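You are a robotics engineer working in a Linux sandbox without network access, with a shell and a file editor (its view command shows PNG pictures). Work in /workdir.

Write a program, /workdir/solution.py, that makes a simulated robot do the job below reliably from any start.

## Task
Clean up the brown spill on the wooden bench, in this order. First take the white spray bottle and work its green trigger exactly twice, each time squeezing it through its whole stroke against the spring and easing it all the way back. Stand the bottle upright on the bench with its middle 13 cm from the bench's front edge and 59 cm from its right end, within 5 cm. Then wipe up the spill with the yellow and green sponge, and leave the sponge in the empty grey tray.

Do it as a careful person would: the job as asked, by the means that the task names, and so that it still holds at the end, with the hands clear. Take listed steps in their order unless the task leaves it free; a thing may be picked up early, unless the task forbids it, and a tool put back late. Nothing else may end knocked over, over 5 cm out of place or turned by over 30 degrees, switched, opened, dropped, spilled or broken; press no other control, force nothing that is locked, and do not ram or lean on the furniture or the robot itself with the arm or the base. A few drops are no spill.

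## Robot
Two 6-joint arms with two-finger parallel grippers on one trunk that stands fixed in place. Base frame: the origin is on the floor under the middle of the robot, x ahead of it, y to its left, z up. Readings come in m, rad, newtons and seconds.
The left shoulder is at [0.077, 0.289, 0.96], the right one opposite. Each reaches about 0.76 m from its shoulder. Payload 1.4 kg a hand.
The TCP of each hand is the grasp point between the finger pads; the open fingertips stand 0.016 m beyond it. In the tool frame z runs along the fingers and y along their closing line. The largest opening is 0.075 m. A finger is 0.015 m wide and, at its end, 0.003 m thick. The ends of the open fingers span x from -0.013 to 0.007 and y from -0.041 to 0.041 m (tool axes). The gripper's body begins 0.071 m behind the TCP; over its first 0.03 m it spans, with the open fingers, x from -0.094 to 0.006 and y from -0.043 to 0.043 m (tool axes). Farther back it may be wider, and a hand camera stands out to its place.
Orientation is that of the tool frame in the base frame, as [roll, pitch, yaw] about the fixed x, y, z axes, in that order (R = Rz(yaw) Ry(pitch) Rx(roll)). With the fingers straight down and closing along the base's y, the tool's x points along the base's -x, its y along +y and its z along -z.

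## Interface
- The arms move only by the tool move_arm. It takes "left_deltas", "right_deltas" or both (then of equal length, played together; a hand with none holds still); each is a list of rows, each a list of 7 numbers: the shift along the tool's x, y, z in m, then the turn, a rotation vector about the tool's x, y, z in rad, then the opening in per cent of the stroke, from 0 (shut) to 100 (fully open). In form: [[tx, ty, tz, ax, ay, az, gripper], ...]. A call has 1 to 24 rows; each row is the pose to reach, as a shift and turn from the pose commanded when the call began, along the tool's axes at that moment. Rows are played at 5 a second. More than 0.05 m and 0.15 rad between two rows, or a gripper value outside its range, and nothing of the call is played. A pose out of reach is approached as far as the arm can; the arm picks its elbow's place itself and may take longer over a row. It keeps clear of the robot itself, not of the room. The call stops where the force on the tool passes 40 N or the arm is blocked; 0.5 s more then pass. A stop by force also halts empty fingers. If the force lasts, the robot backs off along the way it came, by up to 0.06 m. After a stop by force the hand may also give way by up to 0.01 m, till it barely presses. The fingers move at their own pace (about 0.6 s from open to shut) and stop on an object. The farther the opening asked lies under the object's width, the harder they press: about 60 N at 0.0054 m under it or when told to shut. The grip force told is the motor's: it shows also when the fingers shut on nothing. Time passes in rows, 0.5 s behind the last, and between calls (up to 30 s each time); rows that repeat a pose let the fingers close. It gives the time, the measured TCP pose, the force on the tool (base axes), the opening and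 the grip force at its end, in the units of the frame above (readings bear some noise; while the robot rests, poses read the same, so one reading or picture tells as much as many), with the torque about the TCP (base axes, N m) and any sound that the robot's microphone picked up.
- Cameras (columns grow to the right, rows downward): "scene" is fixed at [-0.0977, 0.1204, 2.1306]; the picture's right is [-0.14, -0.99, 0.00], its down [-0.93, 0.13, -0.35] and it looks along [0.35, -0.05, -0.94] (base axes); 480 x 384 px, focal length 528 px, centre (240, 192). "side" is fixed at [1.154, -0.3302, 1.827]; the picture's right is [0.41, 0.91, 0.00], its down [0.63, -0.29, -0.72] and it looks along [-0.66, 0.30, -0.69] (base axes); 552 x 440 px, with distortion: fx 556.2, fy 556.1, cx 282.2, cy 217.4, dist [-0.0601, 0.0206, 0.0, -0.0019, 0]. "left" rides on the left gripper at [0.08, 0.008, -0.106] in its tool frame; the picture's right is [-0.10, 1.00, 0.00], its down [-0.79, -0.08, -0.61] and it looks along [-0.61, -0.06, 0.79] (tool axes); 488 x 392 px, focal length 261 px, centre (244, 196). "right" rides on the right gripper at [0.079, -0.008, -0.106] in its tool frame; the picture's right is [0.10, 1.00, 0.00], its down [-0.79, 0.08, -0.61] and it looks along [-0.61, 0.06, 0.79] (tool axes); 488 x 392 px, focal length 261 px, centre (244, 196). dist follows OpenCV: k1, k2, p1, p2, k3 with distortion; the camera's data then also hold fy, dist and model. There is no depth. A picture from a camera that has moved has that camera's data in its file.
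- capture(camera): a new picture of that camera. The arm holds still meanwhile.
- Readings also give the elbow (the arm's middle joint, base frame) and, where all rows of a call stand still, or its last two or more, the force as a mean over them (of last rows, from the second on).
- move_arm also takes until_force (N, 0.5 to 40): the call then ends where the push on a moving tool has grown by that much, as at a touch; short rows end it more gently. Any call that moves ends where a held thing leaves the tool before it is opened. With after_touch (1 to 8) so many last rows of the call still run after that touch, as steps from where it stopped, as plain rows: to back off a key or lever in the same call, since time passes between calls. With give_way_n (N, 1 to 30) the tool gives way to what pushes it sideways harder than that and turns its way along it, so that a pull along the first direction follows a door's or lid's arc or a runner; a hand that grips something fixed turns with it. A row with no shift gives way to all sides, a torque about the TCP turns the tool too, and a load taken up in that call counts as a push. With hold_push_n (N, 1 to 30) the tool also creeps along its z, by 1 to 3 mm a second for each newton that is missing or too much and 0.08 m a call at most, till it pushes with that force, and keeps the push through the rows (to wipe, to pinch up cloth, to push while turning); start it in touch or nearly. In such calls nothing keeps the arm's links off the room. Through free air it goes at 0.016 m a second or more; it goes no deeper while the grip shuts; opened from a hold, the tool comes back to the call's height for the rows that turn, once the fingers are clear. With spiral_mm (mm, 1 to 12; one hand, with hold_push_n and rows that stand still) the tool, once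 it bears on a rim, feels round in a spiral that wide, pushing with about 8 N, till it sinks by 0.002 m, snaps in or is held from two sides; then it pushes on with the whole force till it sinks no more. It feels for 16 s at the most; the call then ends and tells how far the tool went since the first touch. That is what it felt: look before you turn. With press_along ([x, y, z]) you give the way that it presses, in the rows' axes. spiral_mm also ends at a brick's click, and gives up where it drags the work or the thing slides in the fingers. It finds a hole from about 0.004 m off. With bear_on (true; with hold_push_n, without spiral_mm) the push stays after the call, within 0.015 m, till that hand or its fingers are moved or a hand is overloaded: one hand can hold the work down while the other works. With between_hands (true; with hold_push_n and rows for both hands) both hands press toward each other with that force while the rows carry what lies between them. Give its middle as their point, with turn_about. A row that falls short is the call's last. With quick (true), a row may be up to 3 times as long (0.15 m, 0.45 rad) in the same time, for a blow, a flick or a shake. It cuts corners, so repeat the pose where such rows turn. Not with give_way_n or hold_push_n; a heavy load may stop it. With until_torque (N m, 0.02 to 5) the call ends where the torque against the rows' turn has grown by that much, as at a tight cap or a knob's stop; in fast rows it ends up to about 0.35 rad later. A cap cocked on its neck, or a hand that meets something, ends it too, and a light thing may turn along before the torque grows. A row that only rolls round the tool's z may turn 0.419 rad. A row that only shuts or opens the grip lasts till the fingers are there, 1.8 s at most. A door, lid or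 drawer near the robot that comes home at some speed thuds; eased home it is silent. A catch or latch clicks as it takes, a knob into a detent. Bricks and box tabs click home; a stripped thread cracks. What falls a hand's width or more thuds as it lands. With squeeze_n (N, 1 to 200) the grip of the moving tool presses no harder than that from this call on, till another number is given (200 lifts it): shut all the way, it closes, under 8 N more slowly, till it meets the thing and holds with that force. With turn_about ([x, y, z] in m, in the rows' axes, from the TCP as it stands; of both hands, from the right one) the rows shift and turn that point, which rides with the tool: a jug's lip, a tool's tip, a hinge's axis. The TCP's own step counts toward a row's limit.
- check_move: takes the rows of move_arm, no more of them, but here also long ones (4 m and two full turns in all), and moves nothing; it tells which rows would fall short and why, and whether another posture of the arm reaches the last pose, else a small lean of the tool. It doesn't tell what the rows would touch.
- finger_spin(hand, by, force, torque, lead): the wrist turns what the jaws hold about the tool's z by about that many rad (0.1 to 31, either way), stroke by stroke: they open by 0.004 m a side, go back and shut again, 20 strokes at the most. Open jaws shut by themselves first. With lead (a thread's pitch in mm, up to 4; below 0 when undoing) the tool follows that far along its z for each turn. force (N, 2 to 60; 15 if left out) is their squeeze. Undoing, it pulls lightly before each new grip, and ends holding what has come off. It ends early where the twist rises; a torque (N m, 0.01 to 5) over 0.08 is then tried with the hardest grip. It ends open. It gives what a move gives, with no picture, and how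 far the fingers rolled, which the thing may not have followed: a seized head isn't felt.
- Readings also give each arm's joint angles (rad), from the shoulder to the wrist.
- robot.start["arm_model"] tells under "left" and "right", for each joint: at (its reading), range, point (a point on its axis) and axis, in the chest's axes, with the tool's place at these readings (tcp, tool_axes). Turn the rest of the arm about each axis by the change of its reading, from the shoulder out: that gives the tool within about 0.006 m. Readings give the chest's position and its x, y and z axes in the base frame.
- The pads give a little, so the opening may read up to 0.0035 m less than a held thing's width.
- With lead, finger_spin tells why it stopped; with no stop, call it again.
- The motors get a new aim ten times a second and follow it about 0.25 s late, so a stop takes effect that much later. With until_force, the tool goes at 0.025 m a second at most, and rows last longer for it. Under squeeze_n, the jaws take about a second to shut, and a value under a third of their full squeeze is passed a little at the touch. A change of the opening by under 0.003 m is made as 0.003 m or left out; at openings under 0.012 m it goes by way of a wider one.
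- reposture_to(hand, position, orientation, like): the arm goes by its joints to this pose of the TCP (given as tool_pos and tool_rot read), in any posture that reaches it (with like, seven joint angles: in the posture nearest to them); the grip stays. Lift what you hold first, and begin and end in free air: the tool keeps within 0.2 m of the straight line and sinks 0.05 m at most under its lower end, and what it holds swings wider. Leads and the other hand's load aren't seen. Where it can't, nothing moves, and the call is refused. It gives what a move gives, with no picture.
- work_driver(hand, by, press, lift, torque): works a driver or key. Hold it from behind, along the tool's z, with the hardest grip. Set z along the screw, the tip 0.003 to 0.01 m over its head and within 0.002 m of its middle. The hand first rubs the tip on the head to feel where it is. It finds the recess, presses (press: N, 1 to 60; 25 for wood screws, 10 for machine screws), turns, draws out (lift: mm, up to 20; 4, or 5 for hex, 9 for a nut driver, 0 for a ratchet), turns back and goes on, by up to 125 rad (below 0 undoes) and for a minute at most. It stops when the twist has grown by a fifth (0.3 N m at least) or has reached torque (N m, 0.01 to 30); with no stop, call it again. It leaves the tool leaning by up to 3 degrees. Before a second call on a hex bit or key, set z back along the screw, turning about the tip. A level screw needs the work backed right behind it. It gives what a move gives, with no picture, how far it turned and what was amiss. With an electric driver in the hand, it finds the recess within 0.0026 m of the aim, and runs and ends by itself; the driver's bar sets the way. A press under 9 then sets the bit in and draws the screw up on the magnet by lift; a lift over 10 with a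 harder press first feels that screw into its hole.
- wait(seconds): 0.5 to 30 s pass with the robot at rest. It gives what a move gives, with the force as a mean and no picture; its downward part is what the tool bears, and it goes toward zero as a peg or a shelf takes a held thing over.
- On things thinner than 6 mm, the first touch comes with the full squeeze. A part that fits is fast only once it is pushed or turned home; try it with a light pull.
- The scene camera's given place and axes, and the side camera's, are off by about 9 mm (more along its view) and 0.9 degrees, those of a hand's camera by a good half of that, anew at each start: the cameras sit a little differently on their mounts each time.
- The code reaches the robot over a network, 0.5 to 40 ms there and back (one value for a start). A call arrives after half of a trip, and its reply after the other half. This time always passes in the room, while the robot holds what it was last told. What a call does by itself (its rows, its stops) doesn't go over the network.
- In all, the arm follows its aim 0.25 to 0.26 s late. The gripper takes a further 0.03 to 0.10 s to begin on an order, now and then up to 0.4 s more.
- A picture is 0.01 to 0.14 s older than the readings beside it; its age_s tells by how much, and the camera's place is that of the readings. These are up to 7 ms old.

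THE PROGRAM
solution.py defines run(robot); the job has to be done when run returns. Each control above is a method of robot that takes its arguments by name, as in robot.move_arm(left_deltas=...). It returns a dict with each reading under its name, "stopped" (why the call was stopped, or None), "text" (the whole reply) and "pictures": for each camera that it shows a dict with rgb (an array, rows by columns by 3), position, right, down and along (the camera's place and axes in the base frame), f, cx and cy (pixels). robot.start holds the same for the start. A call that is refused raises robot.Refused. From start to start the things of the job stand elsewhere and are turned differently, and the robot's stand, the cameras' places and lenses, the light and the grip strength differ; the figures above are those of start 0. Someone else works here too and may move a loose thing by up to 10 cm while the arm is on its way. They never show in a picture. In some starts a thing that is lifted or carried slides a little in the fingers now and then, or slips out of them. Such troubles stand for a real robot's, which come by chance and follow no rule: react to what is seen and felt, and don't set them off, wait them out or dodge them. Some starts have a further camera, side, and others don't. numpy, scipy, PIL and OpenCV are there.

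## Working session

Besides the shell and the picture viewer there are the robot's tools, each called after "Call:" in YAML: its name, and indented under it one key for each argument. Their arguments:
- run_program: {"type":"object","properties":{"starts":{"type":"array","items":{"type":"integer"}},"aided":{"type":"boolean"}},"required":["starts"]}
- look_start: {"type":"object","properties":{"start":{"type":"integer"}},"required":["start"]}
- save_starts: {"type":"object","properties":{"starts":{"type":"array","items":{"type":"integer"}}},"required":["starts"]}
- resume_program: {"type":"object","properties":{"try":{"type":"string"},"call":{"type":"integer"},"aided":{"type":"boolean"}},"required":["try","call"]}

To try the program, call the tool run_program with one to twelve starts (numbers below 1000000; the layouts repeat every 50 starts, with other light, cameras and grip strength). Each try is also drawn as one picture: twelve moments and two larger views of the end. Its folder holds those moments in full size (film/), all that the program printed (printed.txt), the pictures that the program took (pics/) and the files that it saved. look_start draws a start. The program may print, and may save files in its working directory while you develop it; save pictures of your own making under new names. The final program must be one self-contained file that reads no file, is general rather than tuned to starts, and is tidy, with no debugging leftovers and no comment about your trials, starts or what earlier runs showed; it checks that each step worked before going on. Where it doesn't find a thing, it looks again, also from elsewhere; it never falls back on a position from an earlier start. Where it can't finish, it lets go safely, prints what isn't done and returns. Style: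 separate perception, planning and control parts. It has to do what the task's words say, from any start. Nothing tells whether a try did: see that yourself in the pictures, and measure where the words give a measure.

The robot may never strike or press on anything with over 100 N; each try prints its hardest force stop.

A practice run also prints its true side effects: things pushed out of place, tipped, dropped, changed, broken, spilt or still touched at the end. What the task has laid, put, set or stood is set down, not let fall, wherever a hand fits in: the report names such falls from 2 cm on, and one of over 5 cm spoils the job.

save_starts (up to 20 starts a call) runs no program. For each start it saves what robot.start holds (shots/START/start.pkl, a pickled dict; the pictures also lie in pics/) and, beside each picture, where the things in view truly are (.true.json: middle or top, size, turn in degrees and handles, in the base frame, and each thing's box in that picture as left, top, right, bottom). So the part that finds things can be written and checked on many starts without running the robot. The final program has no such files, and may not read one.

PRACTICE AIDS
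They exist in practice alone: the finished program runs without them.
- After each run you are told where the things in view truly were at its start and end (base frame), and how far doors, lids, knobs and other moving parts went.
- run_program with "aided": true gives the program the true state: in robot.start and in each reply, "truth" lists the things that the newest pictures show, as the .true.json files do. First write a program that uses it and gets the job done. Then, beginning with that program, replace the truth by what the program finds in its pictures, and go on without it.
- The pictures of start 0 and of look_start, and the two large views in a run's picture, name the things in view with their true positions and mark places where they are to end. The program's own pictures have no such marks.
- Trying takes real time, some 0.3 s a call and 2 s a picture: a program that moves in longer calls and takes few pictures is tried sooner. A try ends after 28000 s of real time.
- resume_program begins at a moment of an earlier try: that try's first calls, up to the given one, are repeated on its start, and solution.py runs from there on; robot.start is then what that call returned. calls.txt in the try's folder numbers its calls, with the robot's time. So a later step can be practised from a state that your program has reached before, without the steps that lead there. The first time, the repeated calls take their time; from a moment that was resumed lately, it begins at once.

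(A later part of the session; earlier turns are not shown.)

```bash
cd /workdir; sed -n 330,660p src/b_see.py
```

```text
    return max(filter(None, sightings), key=lambda found: found.overlap, default=None)


COARSE_TO_FINE = (6, 6, 4, 4, 3, 2, 2, 1.5, 1, 1)
ROUGH = (0.03, 0.03, 0.015, rad(4), rad(4), rad(25))
NEAR = (0.012, 0.012, 0.008, rad(4), rad(4), rad(8))
FLAT = (0.012, 0.012, 0.004, rad(1), rad(1), rad(8))
LEANING = (0.03, 0.03, 0.015, rad(20), rad(20), rad(25))


def is_standing_bottle(fitter, pose):
    """Whether a fit of the green parts is upright and has white where the bottle is white."""
    plain = fitter.draw(pose, coloured=False)
    return pose.lean < rad(15) and (plain * fitter.cut(fitter.view.white)).sum() > 0.6 * plain.sum()


def track_bottle(view, guess, spread=NEAR):
    """The bottle near where it is expected, or None."""
    fitter = Fitter(view, view.green, BOTTLE, guess.apply(BOTTLE.centre), size=140)
    found = fitter.best_fit([guess], spread, (10, 8) + COARSE_TO_FINE + (1,))
    good = found.overlap > 0.6 and found.evidence > 0.6e-4
    return found if good and is_standing_bottle(fitter, found.pose) else None


def catch_bottle(view, guess):
    """The bottle within some centimetres of where it is expected, or None."""
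    collar, guesses = guess.apply(COLLAR), [guess]
    for blob in blobs(view.green * view.clear > 0.5, 30)[:4]:
        ray = view.ray(blob.mean(0))
        shift = view.pose.p + ray / norm(ray) * norm(collar - view.pose.p) - collar
        if norm(shift) < 0.06:
            guesses.append(guess.shifted(shift))
    return best_of(track_bottle(view, pose, ROUGH) for pose in guesses)


def find_bottle(view):
    """The standing bottle anywhere in the picture, or None."""
    sightings = []
    for blob in blobs(view.green * view.clear > 0.5, 15)[:10]:
        collar = view.at_height(blob.mean(0), BENCH_Z + COLLAR[2])
        if collar is None or len(blob) > (0.06 * view.pixels_per_metre(collar)) ** 2:
            continue
        fitter = Fitter(view, view.green, BOTTLE, collar, size=64)
        target = blur(fitter.mask * fitter.clear, 2)
        guesses = [Pose.upright(on_bench(collar), rad(h)) for h in range(0, 360, 15)]
        guesses.sort(key=lambda pose: np.square(target - blur(fitter.draw(pose), 2)).sum())
        for guess in guesses[:5]:
            found = fitter.best_fit([guess], ROUGH, (4, 3, 2, 2, 1.5, 1, 1))
            if found.overlap > 0.5 and is_standing_bottle(fitter, found.pose):
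                sightings.append(found)
    if not sightings:
        return None
    best = track_bottle(view, max(sightings, key=lambda found: found.evidence).pose)
    return best if best and best.evidence > 3.5e-4 else None


def fit_flat_thing(view, mask, shape, places):
    """The best fit of a thing that lies on the bench at one of these places, or None."""
    def rough_fit(place):
        fitter = Fitter(view, mask, shape, on_bench(place, shape.centre[2]), size=70)
        guesses = [Pose.upright(on_bench(place), heading) for heading in rad([-60, 0, 60])]
        found = fitter.best_fit(guesses, ROUGH, (5, 5, 4, 3, 2, 2, 1))
        return found if found.evidence > 0.2 * shape.radius ** 2 else None

    rough = best_of(map(rough_fit, places))
    if rough is None:
        return None
    guesses = [Pose.upright(on_bench(rough.pose.p), rough.pose.heading + swing)
               for swing in rad([0, 90])]
    fitter = Fitter(view, mask, shape, guesses[0].apply(shape.centre))
    return fitter.best_fit(guesses, ROUGH, COARSE_TO_FINE)


def fit_leaning_sponge(view, flat):
    """The best fit of a sponge with one edge up on the tray's rim, where a flat fit has it."""
    middle = view.at_height(view.project(flat.apply(SPONGE.centre)), BENCH_Z + 0.04)
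    if middle is None:
        return None
    leans = rad([(0, 30, 0), (0, -30, 0), (30, 0, 0), (-30, 0, 0)])
    guesses = [Pose.upright(middle, flat.heading + swing) @ Pose(ORIGIN.p, turn(lean))
               for swing, lean in itertools.product(rad([0, 90]), leans)]
    return Fitter(view, view.foam, SPONGE, middle).best_fit(
        [guess.backed(SPONGE.centre[2]) for guess in guesses], LEANING, COARSE_TO_FINE)


def mostly_in_picture(view, shape, pose):
    pixels = view.project(pose.apply(shape.parts.corners))
    return np.all((pixels >= 0) & (pixels < view.clear.shape[::-1]), axis=1).mean() > 0.7


def hide_walls(view, tray, place):
    """Disregard the tray's walls between the camera and a place, but not foam before them."""
    eye, target = tray.inverse().apply([view.pose.p, place])
    corners = TRAY.parts.corners * (1, 1, 1.15)
    foam = view.clear * (view.foam > 0.5)
    for (axis, half), side in itertools.product(enumerate(TRAY_SIZE[:2] / 2), (-1, 1)):
        if (side * eye[axis] > half) != (side * target[axis] > half):
            view.hide(tray.apply(corners[side * corners[:, axis] > half - 0.016]))
    view.clear = np.maximum(view.clear, foam)


def tray_mask(view, front_x):
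    """What is grey; the sponge is disregarded, and so is the floor, which is grey as well."""
    view.clear *= cv2.dilate(view.foam, np.ones((9, 9), np.uint8)) < 0.5
    view.hide_beyond(on_bench((front_x + 0.015, 0)), (0, 1, 0))
    return close_gaps(view.grey)


def find_sponge(view, front_x, tray):
    """The sponge on the bench, in the tray or on its rim, or None."""
    hide_walls(view, tray, tray.p)
    places = []
    for blob in blobs(view.foam * view.clear > 0.5, 150)[:6]:
        place = view.at_height(blob.mean(0), BENCH_Z + SPONGE_SIZE[2] / 2)
        if place is not None and -0.03 < place[0] - front_x < 0.36:
            if 0.002 < len(blob) / view.pixels_per_metre(place) ** 2 < 0.016:
                places.append(place)
    found = fit_flat_thing(view, view.foam, SPONGE, places)
    if found is None:
        return None
    if found.overlap < 0.97 and norm((found.pose.p - tray.p)[:2]) < 0.09:
        found = best_of([found, fit_leaning_sponge(view, found.pose)])
    plausible = found.overlap > 0.8 and -0.035 < found.pose.p[2] - BENCH_Z < 0.065
    return found if plausible and mostly_in_picture(view, SPONGE, found.pose) else None


def find_tray(view, front_x):
    """The tray, empty or with the sponge in it, or None."""
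    top = TopView(view, (front_x + 0.16, 0.1, BENCH_Z + 0.025), (0.2, 0.7), cell=0.005)
    grey = top.sample(view.grey + 0.5 * view.foam) * top.seen * (top.points[..., 0] > front_x)
    contrast = blur(grey, 6) - blur(grey, 18)
    peaks = (contrast == cv2.dilate(contrast, np.ones((15, 15), np.uint8))) & (contrast > 0.25)
    peaks &= top.points[..., 0] < front_x + 0.3
    places = top.points[peaks][np.argsort(-contrast[peaks])][:5]
    found = fit_flat_thing(view, tray_mask(view, front_x), TRAY, places)
    if found is None or found.overlap < 0.88 or not mostly_in_picture(view, TRAY, found.pose):
        return None
    return found if abs(found.pose.p[2] - BENCH_Z) < 0.035 and found.pose.lean < rad(12) else None


def track_flat_thing(view, mask, shape, guess):
    """A thing near where it is expected to lie, or None."""
    fitter = Fitter(view, mask, shape, guess.apply(shape.centre))
    found = fitter.best_fit([guess], FLAT, COARSE_TO_FINE)
    distance, angle = found.pose.gap(guess)
    return found if found.overlap > 0.85 and distance < 0.03 and angle < rad(12) else None


def track_sponge(view, guess, tray):
    hide_walls(view, tray, guess.p)
    return track_flat_thing(view, view.foam, SPONGE, guess)


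def sponge_clings(view, tool, tray):
    """Whether the sponge hangs at the fingers of a hand that has just risen from it."""
    hide_walls(view, tray, tool.p)
    guesses = [Pose.upright(tool.p - drop * UP, heading_of(tool.R[:, 2])) for drop in (0.04, 0.08)]
    fitter = Fitter(view, view.foam, SPONGE, tool.p - 0.04 * UP)
    found = fitter.best_fit(guesses, LEANING, (8, 8) + COARSE_TO_FINE)
    return found.overlap > 0.8 and tool.p[2] - found.pose.apply(SPONGE.centre)[2] < 0.045


def track_tray(view, guess, front_x):
    return track_flat_thing(view, tray_mask(view, front_x), TRAY, guess)


def find_stain(view, centre, half_size):
    """The points of a patch of the bench that are browner than its wood, and the share seen."""
    top = TopView(view, on_bench(centre), half_size)
    warmth, redder = top.sample(view.warmth), top.sample(view.chroma[0])
    colourful = cv2.dilate(view.foam, np.ones((7, 7), np.uint8))
    bare = top.seen & (top.sample(colourful) < 0.5) & (top.sample(view.brightness) > 0.55)
    wood = bare & (warmth > 0.18)
    if wood.sum() < 200:
        return [], 0.0
    brown = (bare & (warmth > np.percentile(warmth[wood], 35) + 0.17)
             & (redder > np.percentile(redder[wood], 35) + 0.06))
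    return [top.places(blob) for blob in blobs(brown, 5)], float(top.seen.mean())


def find_spill(view, centre, half_size):
    """The points of the whole spill within a patch, or None."""
    patches, _ = find_stain(view, centre, half_size)
    return patches[0] if patches and len(patches[0]) > 300 else None


def find_corner(view, centre, half_size):
    """The front right corner of the bench within a patch, or None."""
    best, corner = 1.0, None
    for skew in rad(np.arange(-9, 10, 3)):
        top = TopView(view, on_bench(centre), half_size, heading=skew)
        level = top.sample(view.brightness)
        warm = top.seen & (top.sample(view.warmth) > view.cast + WOOD_WARMTH / 2)
        if warm.sum() < 500:
            return None
        wood = ramp(level / np.percentile(level[warm], 85), 0.55, 0.8) * warm
        front = top.mean_beside(wood, (0, 5), (0, 25)) - top.mean_beside(wood, (-5, 0), (0, 25))
        end = top.mean_beside(wood, (0, 25), (0, 5)) - top.mean_beside(wood, (0, 25), (-5, 0))
        inside = top.mean_beside(wood, (0, 35), (0, 35))
        score = np.where((np.minimum(front, end) > 0.55) & (inside > 0.75), front + end, 0)
        if score.max() > best:
            best, corner = score.max(), top.points.reshape(-1, 3)[score.argmax()]
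    return corner


# ---- The hand cameras, calibrated against their own fingers and the room's edges ----

FINGERTIP = np.array([0.0057, 0.0393, 0.016])
FINGER = np.array([(0.008, -0.002, 0.018), (0.008, 0.005, 0.018), (-0.004, -0.002, 0.018),
                   (0.007, 0.024, -0.04), (0.007, 0.028, -0.06), (0.007, -0.002, -0.06),
                   (-0.05, -0.002, -0.04), (-0.08, -0.002, -0.06)])
PALM = np.array([(x, y, z) for x in (0.008, -0.09) for y in (-0.07, 0.07) for z in (-0.057, -0.1)])


def finger_corners(opening):
    """The corners of both fingers in the tool frame."""
    finger = FINGER + (0, opening / 2, 0)
    return finger, finger * (1, -1, 1)


def find_fingertip(level, expected):
    """The end of a dark finger that comes from below, to a fraction of a pixel, or None."""
    zoom = 4
    left, top = np.round(expected - (40, 32)).astype(int)
    window = cv2.resize(level[top:top + 76, left:left + 80], None, fx=zoom, fy=zoom)
    dark = np.percentile(window[-8 * zoom:], 12)
    fingers = [blob for blob in blobs(window < 1.45 * dark, 1000)
               if blob[:, 1].max() == len(window) - 1]
    if not fingers:
        return None
    core = np.zeros_like(window)
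    core[fingers[0][:, 1], fingers[0][:, 0]] = 1
    column, row = fingers[0][0]
    if row < 6 * zoom:
        return None
    light = np.median(window[row - 5 * zoom:row - 3 * zoom, column])
    rows, columns = np.nonzero(cv2.dilate(core, np.ones((11, 11))) * (window < (dark + light) / 2))
    end = rows.min()
    width = np.count_nonzero(rows == end + 10 * zoom) / zoom
    if light < 1.7 * dark or not 9 < width < 21:
        return None
    middle = columns[rows < end + 4 * zoom].mean() + 0.5
    return np.array([left + middle / zoom, top + end / zoom]) - 0.5


def find_straight_edges(view):
    """For each straight edge, the normal of its plane through the camera, and its length."""
    grey = np.uint8(255 * np.sqrt(np.clip(view.rgb.mean(2) / 255, 0, 1)))
    lines = cv2.createLineSegmentDetector().detect(grey)[0]
    clear = cv2.erode(view.clear, np.ones((9, 9), np.uint8))
    for first, last in [] if lines is None else lines.reshape(-1, 2, 2):
        column, row = ((first + last) / 2).astype(int)
        if norm(last - first) > 15 and clear[row, column]:
            normal = np.cross(view.ray(first), view.ray(last))
            yield normal / norm(normal), min(norm(last - first), 120)


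def misalignment(view):
    """The small turn that squares a view with the room, and its weight (3 x 3), or None.

    The plane of an edge that runs along an axis of the room has its normal square to that axis.
    """
    edges = list(find_straight_edges(view))
    if len(edges) < 10:
        return None
    normals, lengths = (np.array(column) for column in zip(*edges))
    grid = Rotation.from_rotvec(rad(list(itertools.product(np.arange(-9, 10, 1.5), repeat=3))))
    misfit = np.abs(grid.as_matrix() @ normals.T).min(1)
    votes = np.exp(-np.square(misfit / rad(1.2))) @ lengths
    swing = grid[np.argmax(votes * np.exp(-np.square(grid.magnitude() / rad(20))))].as_matrix()
    for scale in rad([1.5, 1.2, 1.0, 0.8, 0.6, 0.6]):
        turned = normals @ swing.T
        axes = np.eye(3)[np.abs(turned).argmin(1)]
        errors, slopes = (turned * axes).sum(1), np.cross(turned, axes)
        weighted = slopes.T * lengths / (1 + np.square(errors / scale)) ** 2
        support = weighted @ slopes
        swing = turn(-np.linalg.solve(support + np.eye(3), weighted @ errors)) @ swing
    if np.linalg.eigvalsh(support)[0] < 40:
        return None
    return turn_vector(swing), np.linalg.inv(np.eye(3) + 50 * np.linalg.inv(support))


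class HandCamera:
    """Learns its true place on the hand and its colour cast."""

    LESSONS = 5

    def __init__(self, picture, tool):
        self.given_mount = self.mount = tool.inverse() @ camera_pose(picture)
        self.brightest = np.zeros(picture["rgb"].shape[:2], np.float32)
        self.greys = []
        self.gains = np.ones(3)

    def calibrate(self, picture):
        """Learn from the first pictures with open, empty fingers, and on until they are found."""
        if len(self.greys) < self.LESSONS or self.mount is self.given_mount:
            view = View(picture, self.given_mount)
            palm = view.rgb[-65:-10, 150:330].mean((0, 1))
            self.greys.append(palm / palm.mean())
            self.gains = 1 / np.mean(self.greys, axis=0)
            self.mount = self.find_mount(view) or self.given_mount

    def find_mount(self, view):
        """Place the camera by the fingertips; over several pictures only the fingers stay dark."""
        self.brightest = np.maximum(self.brightest, view.rgb.max(2))
        tips = np.array([FINGERTIP, FINGERTIP * (1, -1, 1)])
        pixels = [find_fingertip(self.brightest, pixel) for pixel in view.project(tips)]
        if any(pixel is None for pixel in pixels):
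            return None
        rays = [view.ray(pixel) / norm(view.ray(pixel)) for pixel in pixels]
        across = [np.eye(3) - np.outer(ray, ray) for ray in rays]
        place = np.linalg.solve(sum(across), sum(a @ tip for a, tip in zip(across, tips)))
        miss = norm(across[0] @ (tips[0] - place))
        plausible = miss < 0.0012 and norm(place - self.given_mount.p) < 0.025
        return Pose(place, self.given_mount.R) if plausible else None

    def view(self, picture, tool, opening):
        view = View(picture, tool @ self.mount, self.gains)
        for corners in (*finger_corners(opening), PALM):
            view.hide(tool.apply(corners))
        return view
```

```bash
cd /workdir; cat src/c_plan.py
```

```text
# ======================================================================================
# Planning
# ======================================================================================

JOINT_STIFFNESS = np.array([80.0, 80.0, 80.0, 10.0, 10.0, 10.0])    # N m per rad
OFFSET_SPREAD = rad([2.0, 2.0, 3.0, 4.0, 3.0, 3.0])
POSITION_SPREAD = 0.002
WRIST_LENGTH = 0.185
CAMERA_PLACE = np.array([0.08, 0.0, -0.106])


class Kinematics:
    """One arm's chain of six joints."""

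    def __init__(self, model, chest):
        self.joints = [i for i, axis in enumerate(model["axis"]) if norm(axis) > 0.5]
        self.at = np.array(model["at"])[self.joints]
        self.limits = np.array(model["range"])[self.joints].T
        self.points = chest.apply(np.array(model["point"])[self.joints])
        axes = np.array(model["axis"])[self.joints] @ chest.R.T
        self.axes = axes / np.linalg.norm(axes, axis=1, keepdims=True)
        tool_axes = Rotation.from_matrix(np.array(model["tool_axes"]).T).as_matrix()
        self.tool = chest @ Pose(np.array(model["tcp"]), tool_axes)
        self.offsets, self.evidence = np.zeros(6), []
        self.ready = np.array([0.0, 0.4, 1.5, 0.5, np.pi / 2, 0.0])

    def forward(self, angles):
        """The tool's true pose and the Jacobian (shift rows, then turn rows)."""
        return self.as_read(angles + self.offsets)

    def as_read(self, angles):
        """The same, as the robot reckons it from its motors."""
        chain, points, axes = ORIGIN, [], []
        for point, axis, change in zip(self.points, self.axes, angles - self.at):
            points.append(chain.apply(point))
            axes.append(chain.R @ axis)
            swing = turn(axis * change)
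            chain = chain @ Pose(point - swing @ point, swing)
        tool = chain @ self.tool
        return tool, np.hstack([np.cross(axes, tool.p - np.array(points)), axes]).T

    def learn(self, angles, error, weight):
        """Fit the joints' offsets to all turns that have been seen between reading and truth."""
        self.evidence.append((self.as_read(angles)[1][3:], error, weight))
        shifts = self.as_read(self.at)[1][:3] / POSITION_SPREAD
        prior = rad(0.7) ** 2 * (shifts.T @ shifts + np.diag(OFFSET_SPREAD ** -2))
        offsets = self.offsets
        for scale in rad([6, 4, 2, 1.5, 1.5, 1.5]):
            normal, pull = prior, np.zeros(6)
            for axes, error, weight in self.evidence:
                weighted = axes.T @ weight / (1 + (norm(error - axes @ offsets) / scale) ** 2) ** 2
                normal, pull = normal + weighted @ axes, pull + weighted @ error
            offsets = np.linalg.solve(normal, pull)
        self.offsets = offsets

    def solve(self, pose, start=None):
        """Joint angles that reach the pose, or None."""
        angles = self.ready if start is None else start
        weights = np.repeat([1.0, 0.2], 3)
        for _ in range(30):
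            tool, jacobian = self.forward(angles)
            error = weights * np.append(pose.p - tool.p, turn_vector(pose.R @ tool.R.T))
            if norm(error) < 1e-4:
                return angles
            jacobian = weights[:, None] * jacobian
            step = jacobian.T @ np.linalg.solve(jacobian @ jacobian.T + 5e-5 * np.eye(6), error)
            angles = np.clip(angles + step * min(1, 0.6 / np.abs(step).max()), *self.limits)
        return None

    def path(self, start, goal, shares):
        """Joint angles along the straight line, or evenly between both ends if that is barred."""
        path, first = [start], self.forward(start)[0]
        for share in shares:
            path.append(self.solve(first.towards(goal, share), path[-1]))
            if path[-1] is None:
                last = self.solve(goal)
                if last is None:
                    raise Shortfall(f"the hand cannot reach {np.round(goal.p, 2)}")
                return [start + part * (last - start) for part in shares]
        return path[1:]

    def heading_to(self, point):
        return heading_of(point - self.points[0])

    def braced(self, angles, load):
        """The angles to command so that the soft joints come to these under a downward load."""
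        return angles + load * self.forward(angles)[1][2] / JOINT_STIFFNESS

    def sag(self, pose, load):
        """How far the tool gives way under a downward load."""
        angles = self.solve(pose)
        return 0.0 if angles is None else self.forward(self.braced(angles, load))[0].gap(pose)[0]

    def meets_body(self, angles):
        """Whether the wrist or the camera would come too near the shoulder or the trunk."""
        tool = self.as_read(angles)[0]
        wrist = tool.backed(WRIST_LENGTH).p - self.points[1]
        camera = tool.apply(CAMERA_PLACE) - self.points[1]
        return wrist[0] < 0.04 or norm(camera) < 0.11 or (camera[0] < 0.12 and camera[2] < -0.085)

    def room(self, pose, load=0.0):
        """How far the joints stay from their limits at this pose (rad); below 0: out of reach."""
        angles = self.solve(pose)
        if angles is None or self.meets_body(angles):
            return -1.0
        both = np.array([angles, self.braced(angles, load)])
        stretched = np.array([0, 0, 0.25, 0, 0.2, 0])
        return float(np.minimum(both - self.limits[0] - stretched, self.limits[1] - both).min())


def lookout(target, heading, dip, distance, elevation=rad(15)):
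    """The hand's pose that has the target before its camera, this far off the fingers' line."""
    offset = CAMERA_PLACE + distance * np.array([-np.sin(elevation), 0, np.cos(elevation)])
    return Pose.tool(target, heading, dip) @ Pose(-offset, np.eye(3))


def within_reach(arm, poses):
    return (pose for pose in poses if arm.room(pose) > 0.05)


def corner_lookouts(arm, corner):
    """Close views of a corner; steep ones along the bench's end depend least on the height."""
    choices = itertools.product(rad([-30, -45, -60]), rad(np.arange(40, 75, 5)))
    choices = sorted(choices, key=lambda choice: -np.sin(choice[0]) / np.tan(choice[1] - rad(12)))
    target = corner + (0.01, 0.015, 0)
    return within_reach(arm, (lookout(target, *choice, 0.23, rad(12)) for choice in choices))


def bottle_lookouts(arm, site):
    """Views from high up, over the part of the bench that the right hand can reach."""
    for distance, shift in itertools.product((0.33, 0.42), (-0.13, -0.28, 0.02)):
        target = on_bench((site.front + 0.12, site.spill[1] + shift), COLLAR[2])
        yield from within_reach(arm, (lookout(target, rad(heading), rad(55), distance)
                                      for heading in (20, 55, -15)))


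def spill_lookouts(arm, places):
    """Views of places on the bench from higher than the bottle's top."""
    choices = itertools.product(rad([0, 25, -25]), places)
    return within_reach(arm, (lookout(place, arm.heading_to(place) + swing, rad(65), 0.42)
                              for swing, place in choices))


def bottle_close_ups(arm, bottle):
    """Close views from above the bottle's top, those that show it from its side first."""
    def awkwardness(choice):
        heading, dip = choice
        hidden = max(0.65 - abs(np.sin(heading - bottle.heading)), 0)
        return 10 * hidden + abs(heading - rad(20)) + 3 * (rad(45) - dip)

    choices = itertools.product(rad(np.arange(-40, 81, 15)), rad([45, 35]))
    target = on_bench(bottle.p, 0.24)
    return within_reach(arm, (lookout(target, *choice, 0.22)
                              for choice in sorted(choices, key=awkwardness)))


@dataclass
class Site:
    """The places that stay put."""

    front: float
    right_end: float
    spill: np.ndarray

    @property
    def goal(self):
        return on_bench((self.front + GOAL_FROM_FRONT, self.right_end + GOAL_FROM_RIGHT))

    def spraying(self, holder):
        """The bottle aimed at the spill, crosswise before the arms so that both reach it."""
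        heading = holder.heading_to(self.spill - (0.05, 0.17, 0)) + rad(58)
        return Pose.upright(self.spill - 0.18 * along(heading), heading)


def nearest_in_reach(arm, poses):
    """The first of these poses that leaves the arm room, or else the one that leaves it most."""
    return next(within_reach(arm, poses), None) or max(poses, key=arm.room)


def standing_off(arm, tool, *distances):
    """The hand drawn back level by the first distance in reach, and tilted if that helps."""
    back = -along(heading_of(tool.R[:, 2]))
    choices = itertools.product(distances, rad([0, 8, -8, 16, -16, 24, -24]))
    return nearest_in_reach(arm, [Pose(tool.p + distance * back, tool.R @ turn((0, tilt, 0)))
                                  for distance, tilt in choices])


def raised(arm, tool, height):
    """The hand at this height over the bench, and turned as far as the reach demands."""
    inward = np.sign(wrap(arm.heading_to(tool.p) - heading_of(tool.R[:, 2]))) * UP
    choices = itertools.product(rad([0, 15, 30]), rad([0, 10, -10, -20, -30]))
    return nearest_in_reach(arm, [Pose(on_bench(tool.p, height),
                                       turn(swing * inward) @ tool.R @ turn((0, tilt, 0)))
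                                  for swing, tilt in choices])


def aside(arm, tool):
    """The hand moved to the left and up, on its way between the trigger and its own side."""
    return standing_off(arm, tool.shifted((0, 0.1, 0.05)), 0.0, -0.02, -0.04)


def pause_in_carry(arm, tool):
    """Pose and load for a halt over this pose, at which the bottle stands on the bench.

    An arm that rests far below its command counts as blocked, so where it would sag too much the
    bench bears part of the weight.
    """
    sag = arm.sag(tool, BOTTLE_WEIGHT)
    if sag < MOST_SAG:
        return tool.shifted(0.015 * UP), BOTTLE_WEIGHT
    return tool, BOTTLE_WEIGHT * MOST_SAG / sag


@dataclass(frozen=True, eq=False)
class Grip:
    """A way to take hold of the bottle."""

    tool: Pose          # in the bottle's frame
    opening: float      # on the way in
    width: float        # once shut
    risk: float = 0.0   # of lifting the bottle so

    def on(self, bottle):
        return Pose(bottle.apply(self.tool.p), turn(bottle.heading * UP) @ self.tool.R)

    def strain(self, arm, bottle):
        """Small where the arm has room to close in and lift, endless where it has none."""
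        tool = self.on(bottle)
        if abs(heading_of(tool.R[:, 2])) > rad(110):
            return np.inf
        room = min(arm.room(tool), arm.room(tool.shifted(CARRY_HEIGHT * UP), BOTTLE_WEIGHT))
        if room < 0.04:
            return np.inf
        ready = standing_off(arm, tool, STANDOFF)
        way_in = min(arm.room(ready), arm.room(raised(arm, ready, OVER_BOTTLE)))
        return 0.04 / room if way_in > 0.05 else np.inf


def head_grip(heading, dip, ahead):
    return Grip(Pose.tool((ahead, 0, 0.252), rad(heading), rad(dip)), MAX_OPENING, 0.024, 1.0)


def neck_grip(heading):
    """From the side, narrow enough to pass between neck and trigger.

    Fingers that lose the bottle's weight spring up, and from here they would knock its head.
    """
    return Grip(Pose.tool((0, 0, 0.189), rad(heading), rad(10)), 0.053, 0.031, 6.0)


BOTTLE_WEIGHT = 7.5
MOST_SAG = 0.05
CARRY_HEIGHT = 0.035
OVER_BOTTLE = 0.33
STANDOFF = 0.075
SPRAY_GRIP = head_grip(0, 40, 0.0)
GRIPS = (SPRAY_GRIP, head_grip(0, 25, 0.0), head_grip(180, 40, 0.01), head_grip(180, 25, 0.01),
         neck_grip(90), neck_grip(-90))
PINCH = Grip(Pose.tool((0.016, 0.006, 0.199), rad(-90), rad(-5)), MAX_OPENING, 0.052)


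HEADINGS = rad(np.arange(0, 360, 10))


def stands_at(middle):
    """The bottle with its middle at this place, at each of the headings."""
    return [Pose.upright(middle - BOTTLE_MIDDLE[0] * along(heading), heading)
            for heading in HEADINGS]


def with_margin(strains):
    """The strains over all headings, allowing for the bottle to end up turned a little."""
    near = np.mean([np.roll(strains, shift, -1) for shift in (-1, 0, 1)], axis=0)
    return near + sum(0.3 * np.isinf(np.roll(strains, shift, -1)) for shift in (-2, 2))


class TurnPlanner:
    """Finds the fewest and safest regrips that lead to the grip for spraying.

    The bottle is turned where it stands, or else carried to a spot where the arm has more room.
    """

    REGRIP_COST = 2.0

    def __init__(self, arm, spot):
        self.arm, self.spot = arm, spot

    def best_stands(self, middle, carrying=np.inf):
        """For each grip: the cost of going on from its best stand at this place, and that stand."""
        stands = stands_at(middle)
        strain = np.array([[grip.strain(self.arm, stand) for stand in stands] for grip in GRIPS])
        retaking = with_margin(strain)
        onward = retaking[GRIPS.index(SPRAY_GRIP)]
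        for _ in range(2):
            held = np.minimum((strain + onward).min(1), carrying)
            onward = np.minimum(onward, (retaking + self.REGRIP_COST + held[:, None]).min(0))
        return {grip: (costs.min(), stands[costs.argmin()])
                for grip, costs in zip(GRIPS, strain + onward)}

    @cached_property
    def carried(self):
        return {grip: (cost + grip.risk, stand)
                for grip, (cost, stand) in self.best_stands(self.spot).items()}

    def next_step(self, bottle, grips):
        """Which of these grips to take now, and where to stand the bottle (None: spray)."""
        if SPRAY_GRIP in grips and np.isfinite(SPRAY_GRIP.strain(self.arm, bottle)):
            return SPRAY_GRIP, None
        turned = self.best_stands(on_bench(bottle.apply(BOTTLE_MIDDLE)),
                                  [self.carried[grip][0] for grip in GRIPS])
        best = {grip: min(turned[grip], self.carried[grip], key=lambda way: way[0])
                for grip in grips}
        grip = cheapest(grips, lambda grip: grip.strain(self.arm, bottle) + best[grip][0])
        return grip, best[grip][1]


def cheapest(grips, cost):
    costs = [cost(grip) for grip in grips]
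    if not np.isfinite(costs).any():
        raise Trouble("the bottle is out of reach")
    return grips[np.argmin(costs)]


def safest_grip(arm, bottle, grips):
    return cheapest(grips, lambda grip: grip.strain(arm, bottle) + grip.risk)


def easiest_stand(arm, grip, middle, heading):
    """The bottle with its middle at this place, turned from its heading only as the arm needs."""
    stands = stands_at(middle)
    strains = with_margin([grip.strain(arm, stand) for stand in stands])
    return stands[(strains + 0.15 * np.abs(wrap(HEADINGS - heading))).argmin()]


SPONGE_DIP = rad(60)
SPONGE_GRIP = np.array([-0.008, 0.0, 0.025])
TAKING_ROLLS = rad([0, 6, -6, 12, -12, 18, -18])    # a hand that leans aside reaches farther
SPONGE_SQUEEZE = 10.0
SPONGE_WELL_HELD = 0.034    # its least width under that squeeze
WIPING_PUSH = 5.0
TRAY_FLOOR = 0.004
HOVER = 0.025
OVER_RIM = 0.06


def sponge_tool(arm, sponge, load=0.0, rolls=(0.0,)):
    """The hand's pose on the sponge, as steep as the reach allows; None if out of reach."""
    for roll, dip in itertools.product(rolls, SPONGE_DIP - rad(np.arange(0, 16, 3))):
        tool = sponge @ Pose(SPONGE_GRIP, turn((roll, 0, 0))) @ Pose.tool(ORIGIN.p, 0.0, dip)
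        if min(arm.room(tool, load), arm.room(tool.shifted(OVER_RIM * UP))) > 0.03:
            return tool
    return None


def bench_lookouts(arm, place):
    """Views of the bench from high up, round about this place."""
    views = (((0, 0, 0), 62), ((-0.08, 0, 0), 72), ((0, -0.15, 0), 62), ((0, 0.15, 0), 62))
    for swing, (shift, dip) in itertools.product(rad([0, -25, 25]), views):
        target = on_bench(place) + shift
        pose = lookout(target, arm.heading_to(target) + swing, rad(dip), 0.40)
        yield from within_reach(arm, [pose])


def close_ups(arm, target):
    """Views of a place on the bench, the steepest first."""
    choices = itertools.product(rad([66, 58, 50, 42]), arm.heading_to(target) + rad([0, -25, 25]))
    return within_reach(arm, (lookout(target, heading, dip, 0.27) for dip, heading in choices))


def leans(sponge):
    return sponge.lean > rad(12)


def sponge_to_hand(sponge, heading):
    """A level stand-in for the sponge, with its x axis toward this heading rather than against it.

    One that leans on the tray is taken by its upper end, so that the fingers stay over the rim.
    """
    place = sponge.p
    if leans(sponge):
        place = on_bench(sponge.apply((0.05 * sponge.R[2, 0], 0, SPONGE.centre[2])), TRAY_SIZE[2])
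    return Pose.upright(place, heading + wrap(sponge.heading - heading, np.pi))


def sponge_approach(arm, sponge):
    """The heading at which to take the sponge: away from the arm, unless the other is easier."""
    away = sponge_to_hand(sponge, arm.heading_to(sponge.p)).heading
    return next((heading for heading in (away, away + np.pi)
                 if sponge_tool(arm, sponge_to_hand(sponge, heading))), away)


def wiping_path(arm, stain, remains):
    """Poses of the sponge that sweep to and fro over the stain, shifted toward its remains."""
    middle = stain.mean(0)
    frame = Pose.upright(middle, arm.heading_to(middle))
    ahead, across, _ = np.abs(frame.inverse().apply(stain)).max(0)
    ahead, across = np.clip(ahead - 0.015, 0.02, 0.028), np.clip(across + 0.03, 0.055, 0.07)
    frame = frame.shifted(np.clip(remains.mean(0) - middle, -0.015, 0.015))
    lanes = ahead * np.array([-1, -1, -1, 0, 0, 1, 1, 1, 0, -1, 0])
    return [Pose(frame.apply((x, (-1) ** i * across, 0)), frame.R) for i, x in enumerate(lanes)]


def beside_spill(arm, site):
    """A pose of the sponge that leaves the view of the spill free."""
    place = site.spill + (-0.03, 0.125, 0)
    return Pose.upright(place, arm.heading_to(place))


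def steps_into_tray(crosswise):
    """Poses of the sponge from over the rim down to its place, relative to that place.

    Crosswise it barely fits, so there its near end goes in first and is drawn to the near wall.
    """
    if not crosswise:
        return [ORIGIN.shifted(OVER_RIM * UP), ORIGIN]
    rim, tilted = TRAY_SIZE[2] - TRAY_FLOOR, turn((0, -rad(20), 0))
    return [Pose((rim + 0.035) * UP, tilted), Pose(rim * UP, tilted),
            Pose(np.array([-0.02, 0.0, rim]), tilted), ORIGIN.shifted((-0.014, 0.0, 0.0))]


def way_into_tray(arm, tray):
    """The hand's poses that lay the sponge in the tray, turned so as to leave it most room."""
    outline = np.vstack([rounded(0.09, 0.06, 0.008, 0), rounded(0.04, 0.09, 0.004, 0)])

    def clearance(heading):
        turned = Pose.upright(ORIGIN.p, heading - tray.heading).apply(outline)
        return (TRAY_SIZE / 2 - np.abs(turned).max(0))[:2].min()

    headings = arm.heading_to(tray.p) + rad(np.arange(-75, 76, 3))
    for heading in sorted(headings, key=clearance, reverse=True):
        place = Pose.upright(tray.p + TRAY_FLOOR * UP, heading)
        steps = steps_into_tray(crosswise=abs(np.cos(heading - tray.heading)) < 0.7)
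        tools = [sponge_tool(arm, place @ step) for step in steps]
        if all(tools):
            return tools
    raise Trouble("the tray is out of reach")


def lies_in_tray(sponge, tray):
    """Whether a sighting shows the sponge between the tray's walls and flat on its floor."""
    inside = np.all(np.abs(tray.inverse().apply(sponge.pose.p)) < (0.045, 0.035, 0.027))
    return inside and not leans(sponge.pose) and sponge.overlap > 0.95
```

```bash
cd /workdir; cat src/d_ctl.py
```

```text
# ======================================================================================
# Control
# ======================================================================================


class Link:
    """The robot, with its hands and its newest readings."""

    def __init__(self, robot):
        self.robot = robot
        self.readings = robot.start
        self.hands = Hand(self, "left"), Hand(self, "right")

    def call(self, name, **arguments):
        try:
            reply = getattr(self.robot, name)(**arguments)
        except self.robot.Refused as refusal:
            raise Trouble(f"the robot refused {name}: {refusal}") from refusal
        if "left_tool_pos" in reply:
            self.readings = reply
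        return reply

    def heard(self, sound):
        """Whether the microphone picked this up during the last move."""
        return sound in str(self.readings.get("heard"))


class Hand:
    """One arm with its gripper and camera. It keeps track of the pose it has commanded."""

    ROWS_PER_CALL = 24

    def __init__(self, link, name):
        start = link.readings
        self.link, self.name = link, name
        chest = Pose(np.array(start["chest position"]), np.array(start["chest axes"]).T)
        self.arm = Kinematics(start["arm_model"][name], chest)
        self.camera = HandCamera(start["pictures"][name], self.pose_as_read)
        self.command, self.aimed_angles, self.load = self.pose_as_read, self.angles, 0.0
        self.opening = MAX_OPENING
        self.calibrate(start["pictures"][name])

    def reading(self, what):
        return self.link.readings[f"{self.name}_{what}"]

    @property
    def width(self):
        return self.reading("gripper_width")

    @property
    def angles(self):
        return np.array(self.reading("joint angles"))[self.arm.joints]

    @property
    def pose_as_read(self):
        axes = Rotation.from_euler("xyz", self.reading("tool_rot")).as_matrix()
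        return Pose(np.array(self.reading("tool_pos")), axes)

    @property
    def pose(self):
        """The reading, corrected for the joints' offsets."""
        true, read = self.arm.forward(self.angles)[0], self.arm.as_read(self.angles)[0]
        return true @ read.inverse() @ self.pose_as_read

    @property
    def aim(self):
        return self.arm.forward(self.aimed_angles)[0]

    def calibrate(self, picture):
        self.camera.calibrate(picture)
        seen = misalignment(self.camera.view(picture, self.pose_as_read, self.width))
        if seen:
            self.arm.learn(self.angles, *seen)

    def look(self, calibrate=False):
        picture = self.link.call("capture", camera=self.name)["pictures"][self.name]
        if calibrate:
            self.calibrate(picture)
        return self.camera.view(picture, self.pose, self.width)

    def move(self, goal, speed=0.2, load=None, opening=None):
        """Go to a pose, braced for a downward load; the opening changes halfway."""
        distance, angle = self.aim.gap(goal)
        load = self.load if load is None else load
        effort = distance + 0.3 * angle + 0.005 * abs(load - self.load)
        self.travel([(goal, load, int(np.ceil(7 * effort / speed)) + 1)], opening)

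    def travel(self, legs, opening=None):
        """Go through legs (goal, load, number of rows), easing in and out of each."""
        path, loads = [self.aimed_angles], [self.load]
        for goal, load, count in legs:
            shares = np.linspace(0, 1, count + 1)[1:]
            shares = 0.2 * shares + 0.4 * (1 - np.cos(np.pi * shares))
            path += self.arm.path(path[-1], goal, shares)
            loads += list(loads[-1] + shares * (load - loads[-1]))
        steps, previous = [], self.command
        for row, (angles, load) in enumerate(zip(path[1:], loads[1:]), 1):
            width = self.opening if opening is None or 2 * row < len(path) else opening
            command = self.arm.as_read(self.arm.braced(angles, load))[0]
            distance, angle = previous.gap(command)
            count = int(max(distance / 0.045, angle / 0.135)) + 1
            steps += [(previous.towards(command, (i + 1) / count), width) for i in range(count)]
            previous = command
        self.aimed_angles, self.load = path[-1], loads[-1]
        for first in range(0, len(steps), self.ROWS_PER_CALL):
            self.play(steps[first:first + self.ROWS_PER_CALL])

    def play(self, steps, **options):
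        """Send one call of commanded poses, each with its opening."""
        rows = []
        for command, opening in steps:
            local = self.command.inverse() @ command
            per_cent = np.clip(100 * opening / MAX_OPENING, 0, 100)
            rows.append([float(value) for value in (*local.p, *turn_vector(local.R), per_cent)])
        before = [hand.pose_as_read for hand in self.link.hands]
        reply = self.link.call("move_arm", **{f"{self.name}_deltas": rows}, **options)
        self.command, self.opening = steps[-1]
        if reply["stopped"]:
            # A stop makes the measured pose the commanded one, for the resting hand too.
            for hand, pose in zip(self.link.hands, before):
                hand.command = pose
            self.load = 0.0
            self.fall_back()
            raise Setback(reply["stopped"].split(";")[0])
        if "out of reach" in reply["text"]:
            self.fall_back()
            raise Shortfall(f"the {self.name} hand fell short")

    def fall_back(self):
        """Take the present pose for the one aimed at."""
        self.aimed_angles = self.angles
        bracing = self.arm.as_read(self.arm.braced(self.angles, self.load))[0]
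        self.command = bracing if self.load else self.pose_as_read

    def settle(self, goal, tolerance):
        """Make up for the joints' friction, in free air."""
        for _ in range(3):
            pose, aim = self.pose, self.aim
            if norm(goal.p - pose.p) < tolerance:
                return
            if norm(goal.p - pose.p) > 0.035:
                raise Setback(f"the {self.name} hand is held up")
            self.move(Pose(aim.p + goal.p - pose.p, goal.R @ pose.R.T @ aim.R))

    def reach(self, goal, tolerance=0.0015, **options):
        self.move(goal, **options)
        self.settle(goal, tolerance)

    def set_opening(self, opening, step=MAX_OPENING, **options):
        """Work the fingers alone, by at most this step a row."""
        count = int(np.ceil(abs(opening - self.opening) / step - 1e-6))
        openings = [*np.linspace(self.opening, opening, count + 1)[1:], opening, opening]
        self.play([(self.command, value) for value in openings], **options)

    def ease_open(self):
        """Let a spring push the slack fingers apart, which is slow and even, then open them."""
        if self.opening < MAX_OPENING:
            self.play([(self.command, self.opening)] * self.ROWS_PER_CALL, squeeze_n=1)
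            self.set_opening(MAX_OPENING)

    def rise_to(self, height, **options):
        """Go straight up, unless the hand is that high over the bench already."""
        if self.aim.p[2] < BENCH_Z + height - 0.002:
            self.move(raised(self.arm, self.aim, height), **options)

    def scan(self, lookouts, detect, calibrate=False):
        """Look from one pose after another until the detector finds something; else None."""
        for pose in lookouts:
            with contextlib.suppress(Shortfall):
                self.move(pose)
            found = detect(self.look(calibrate))
            if found is not None:
                return found
        return None

    def search(self, lookouts, detect, what):
        """Scan from high up, which also serves to calibrate, for something that must be there."""
        found = self.scan(lookouts, detect, calibrate=True)
        if found is None:
            raise Trouble(f"{what} was not found")
        return found
```

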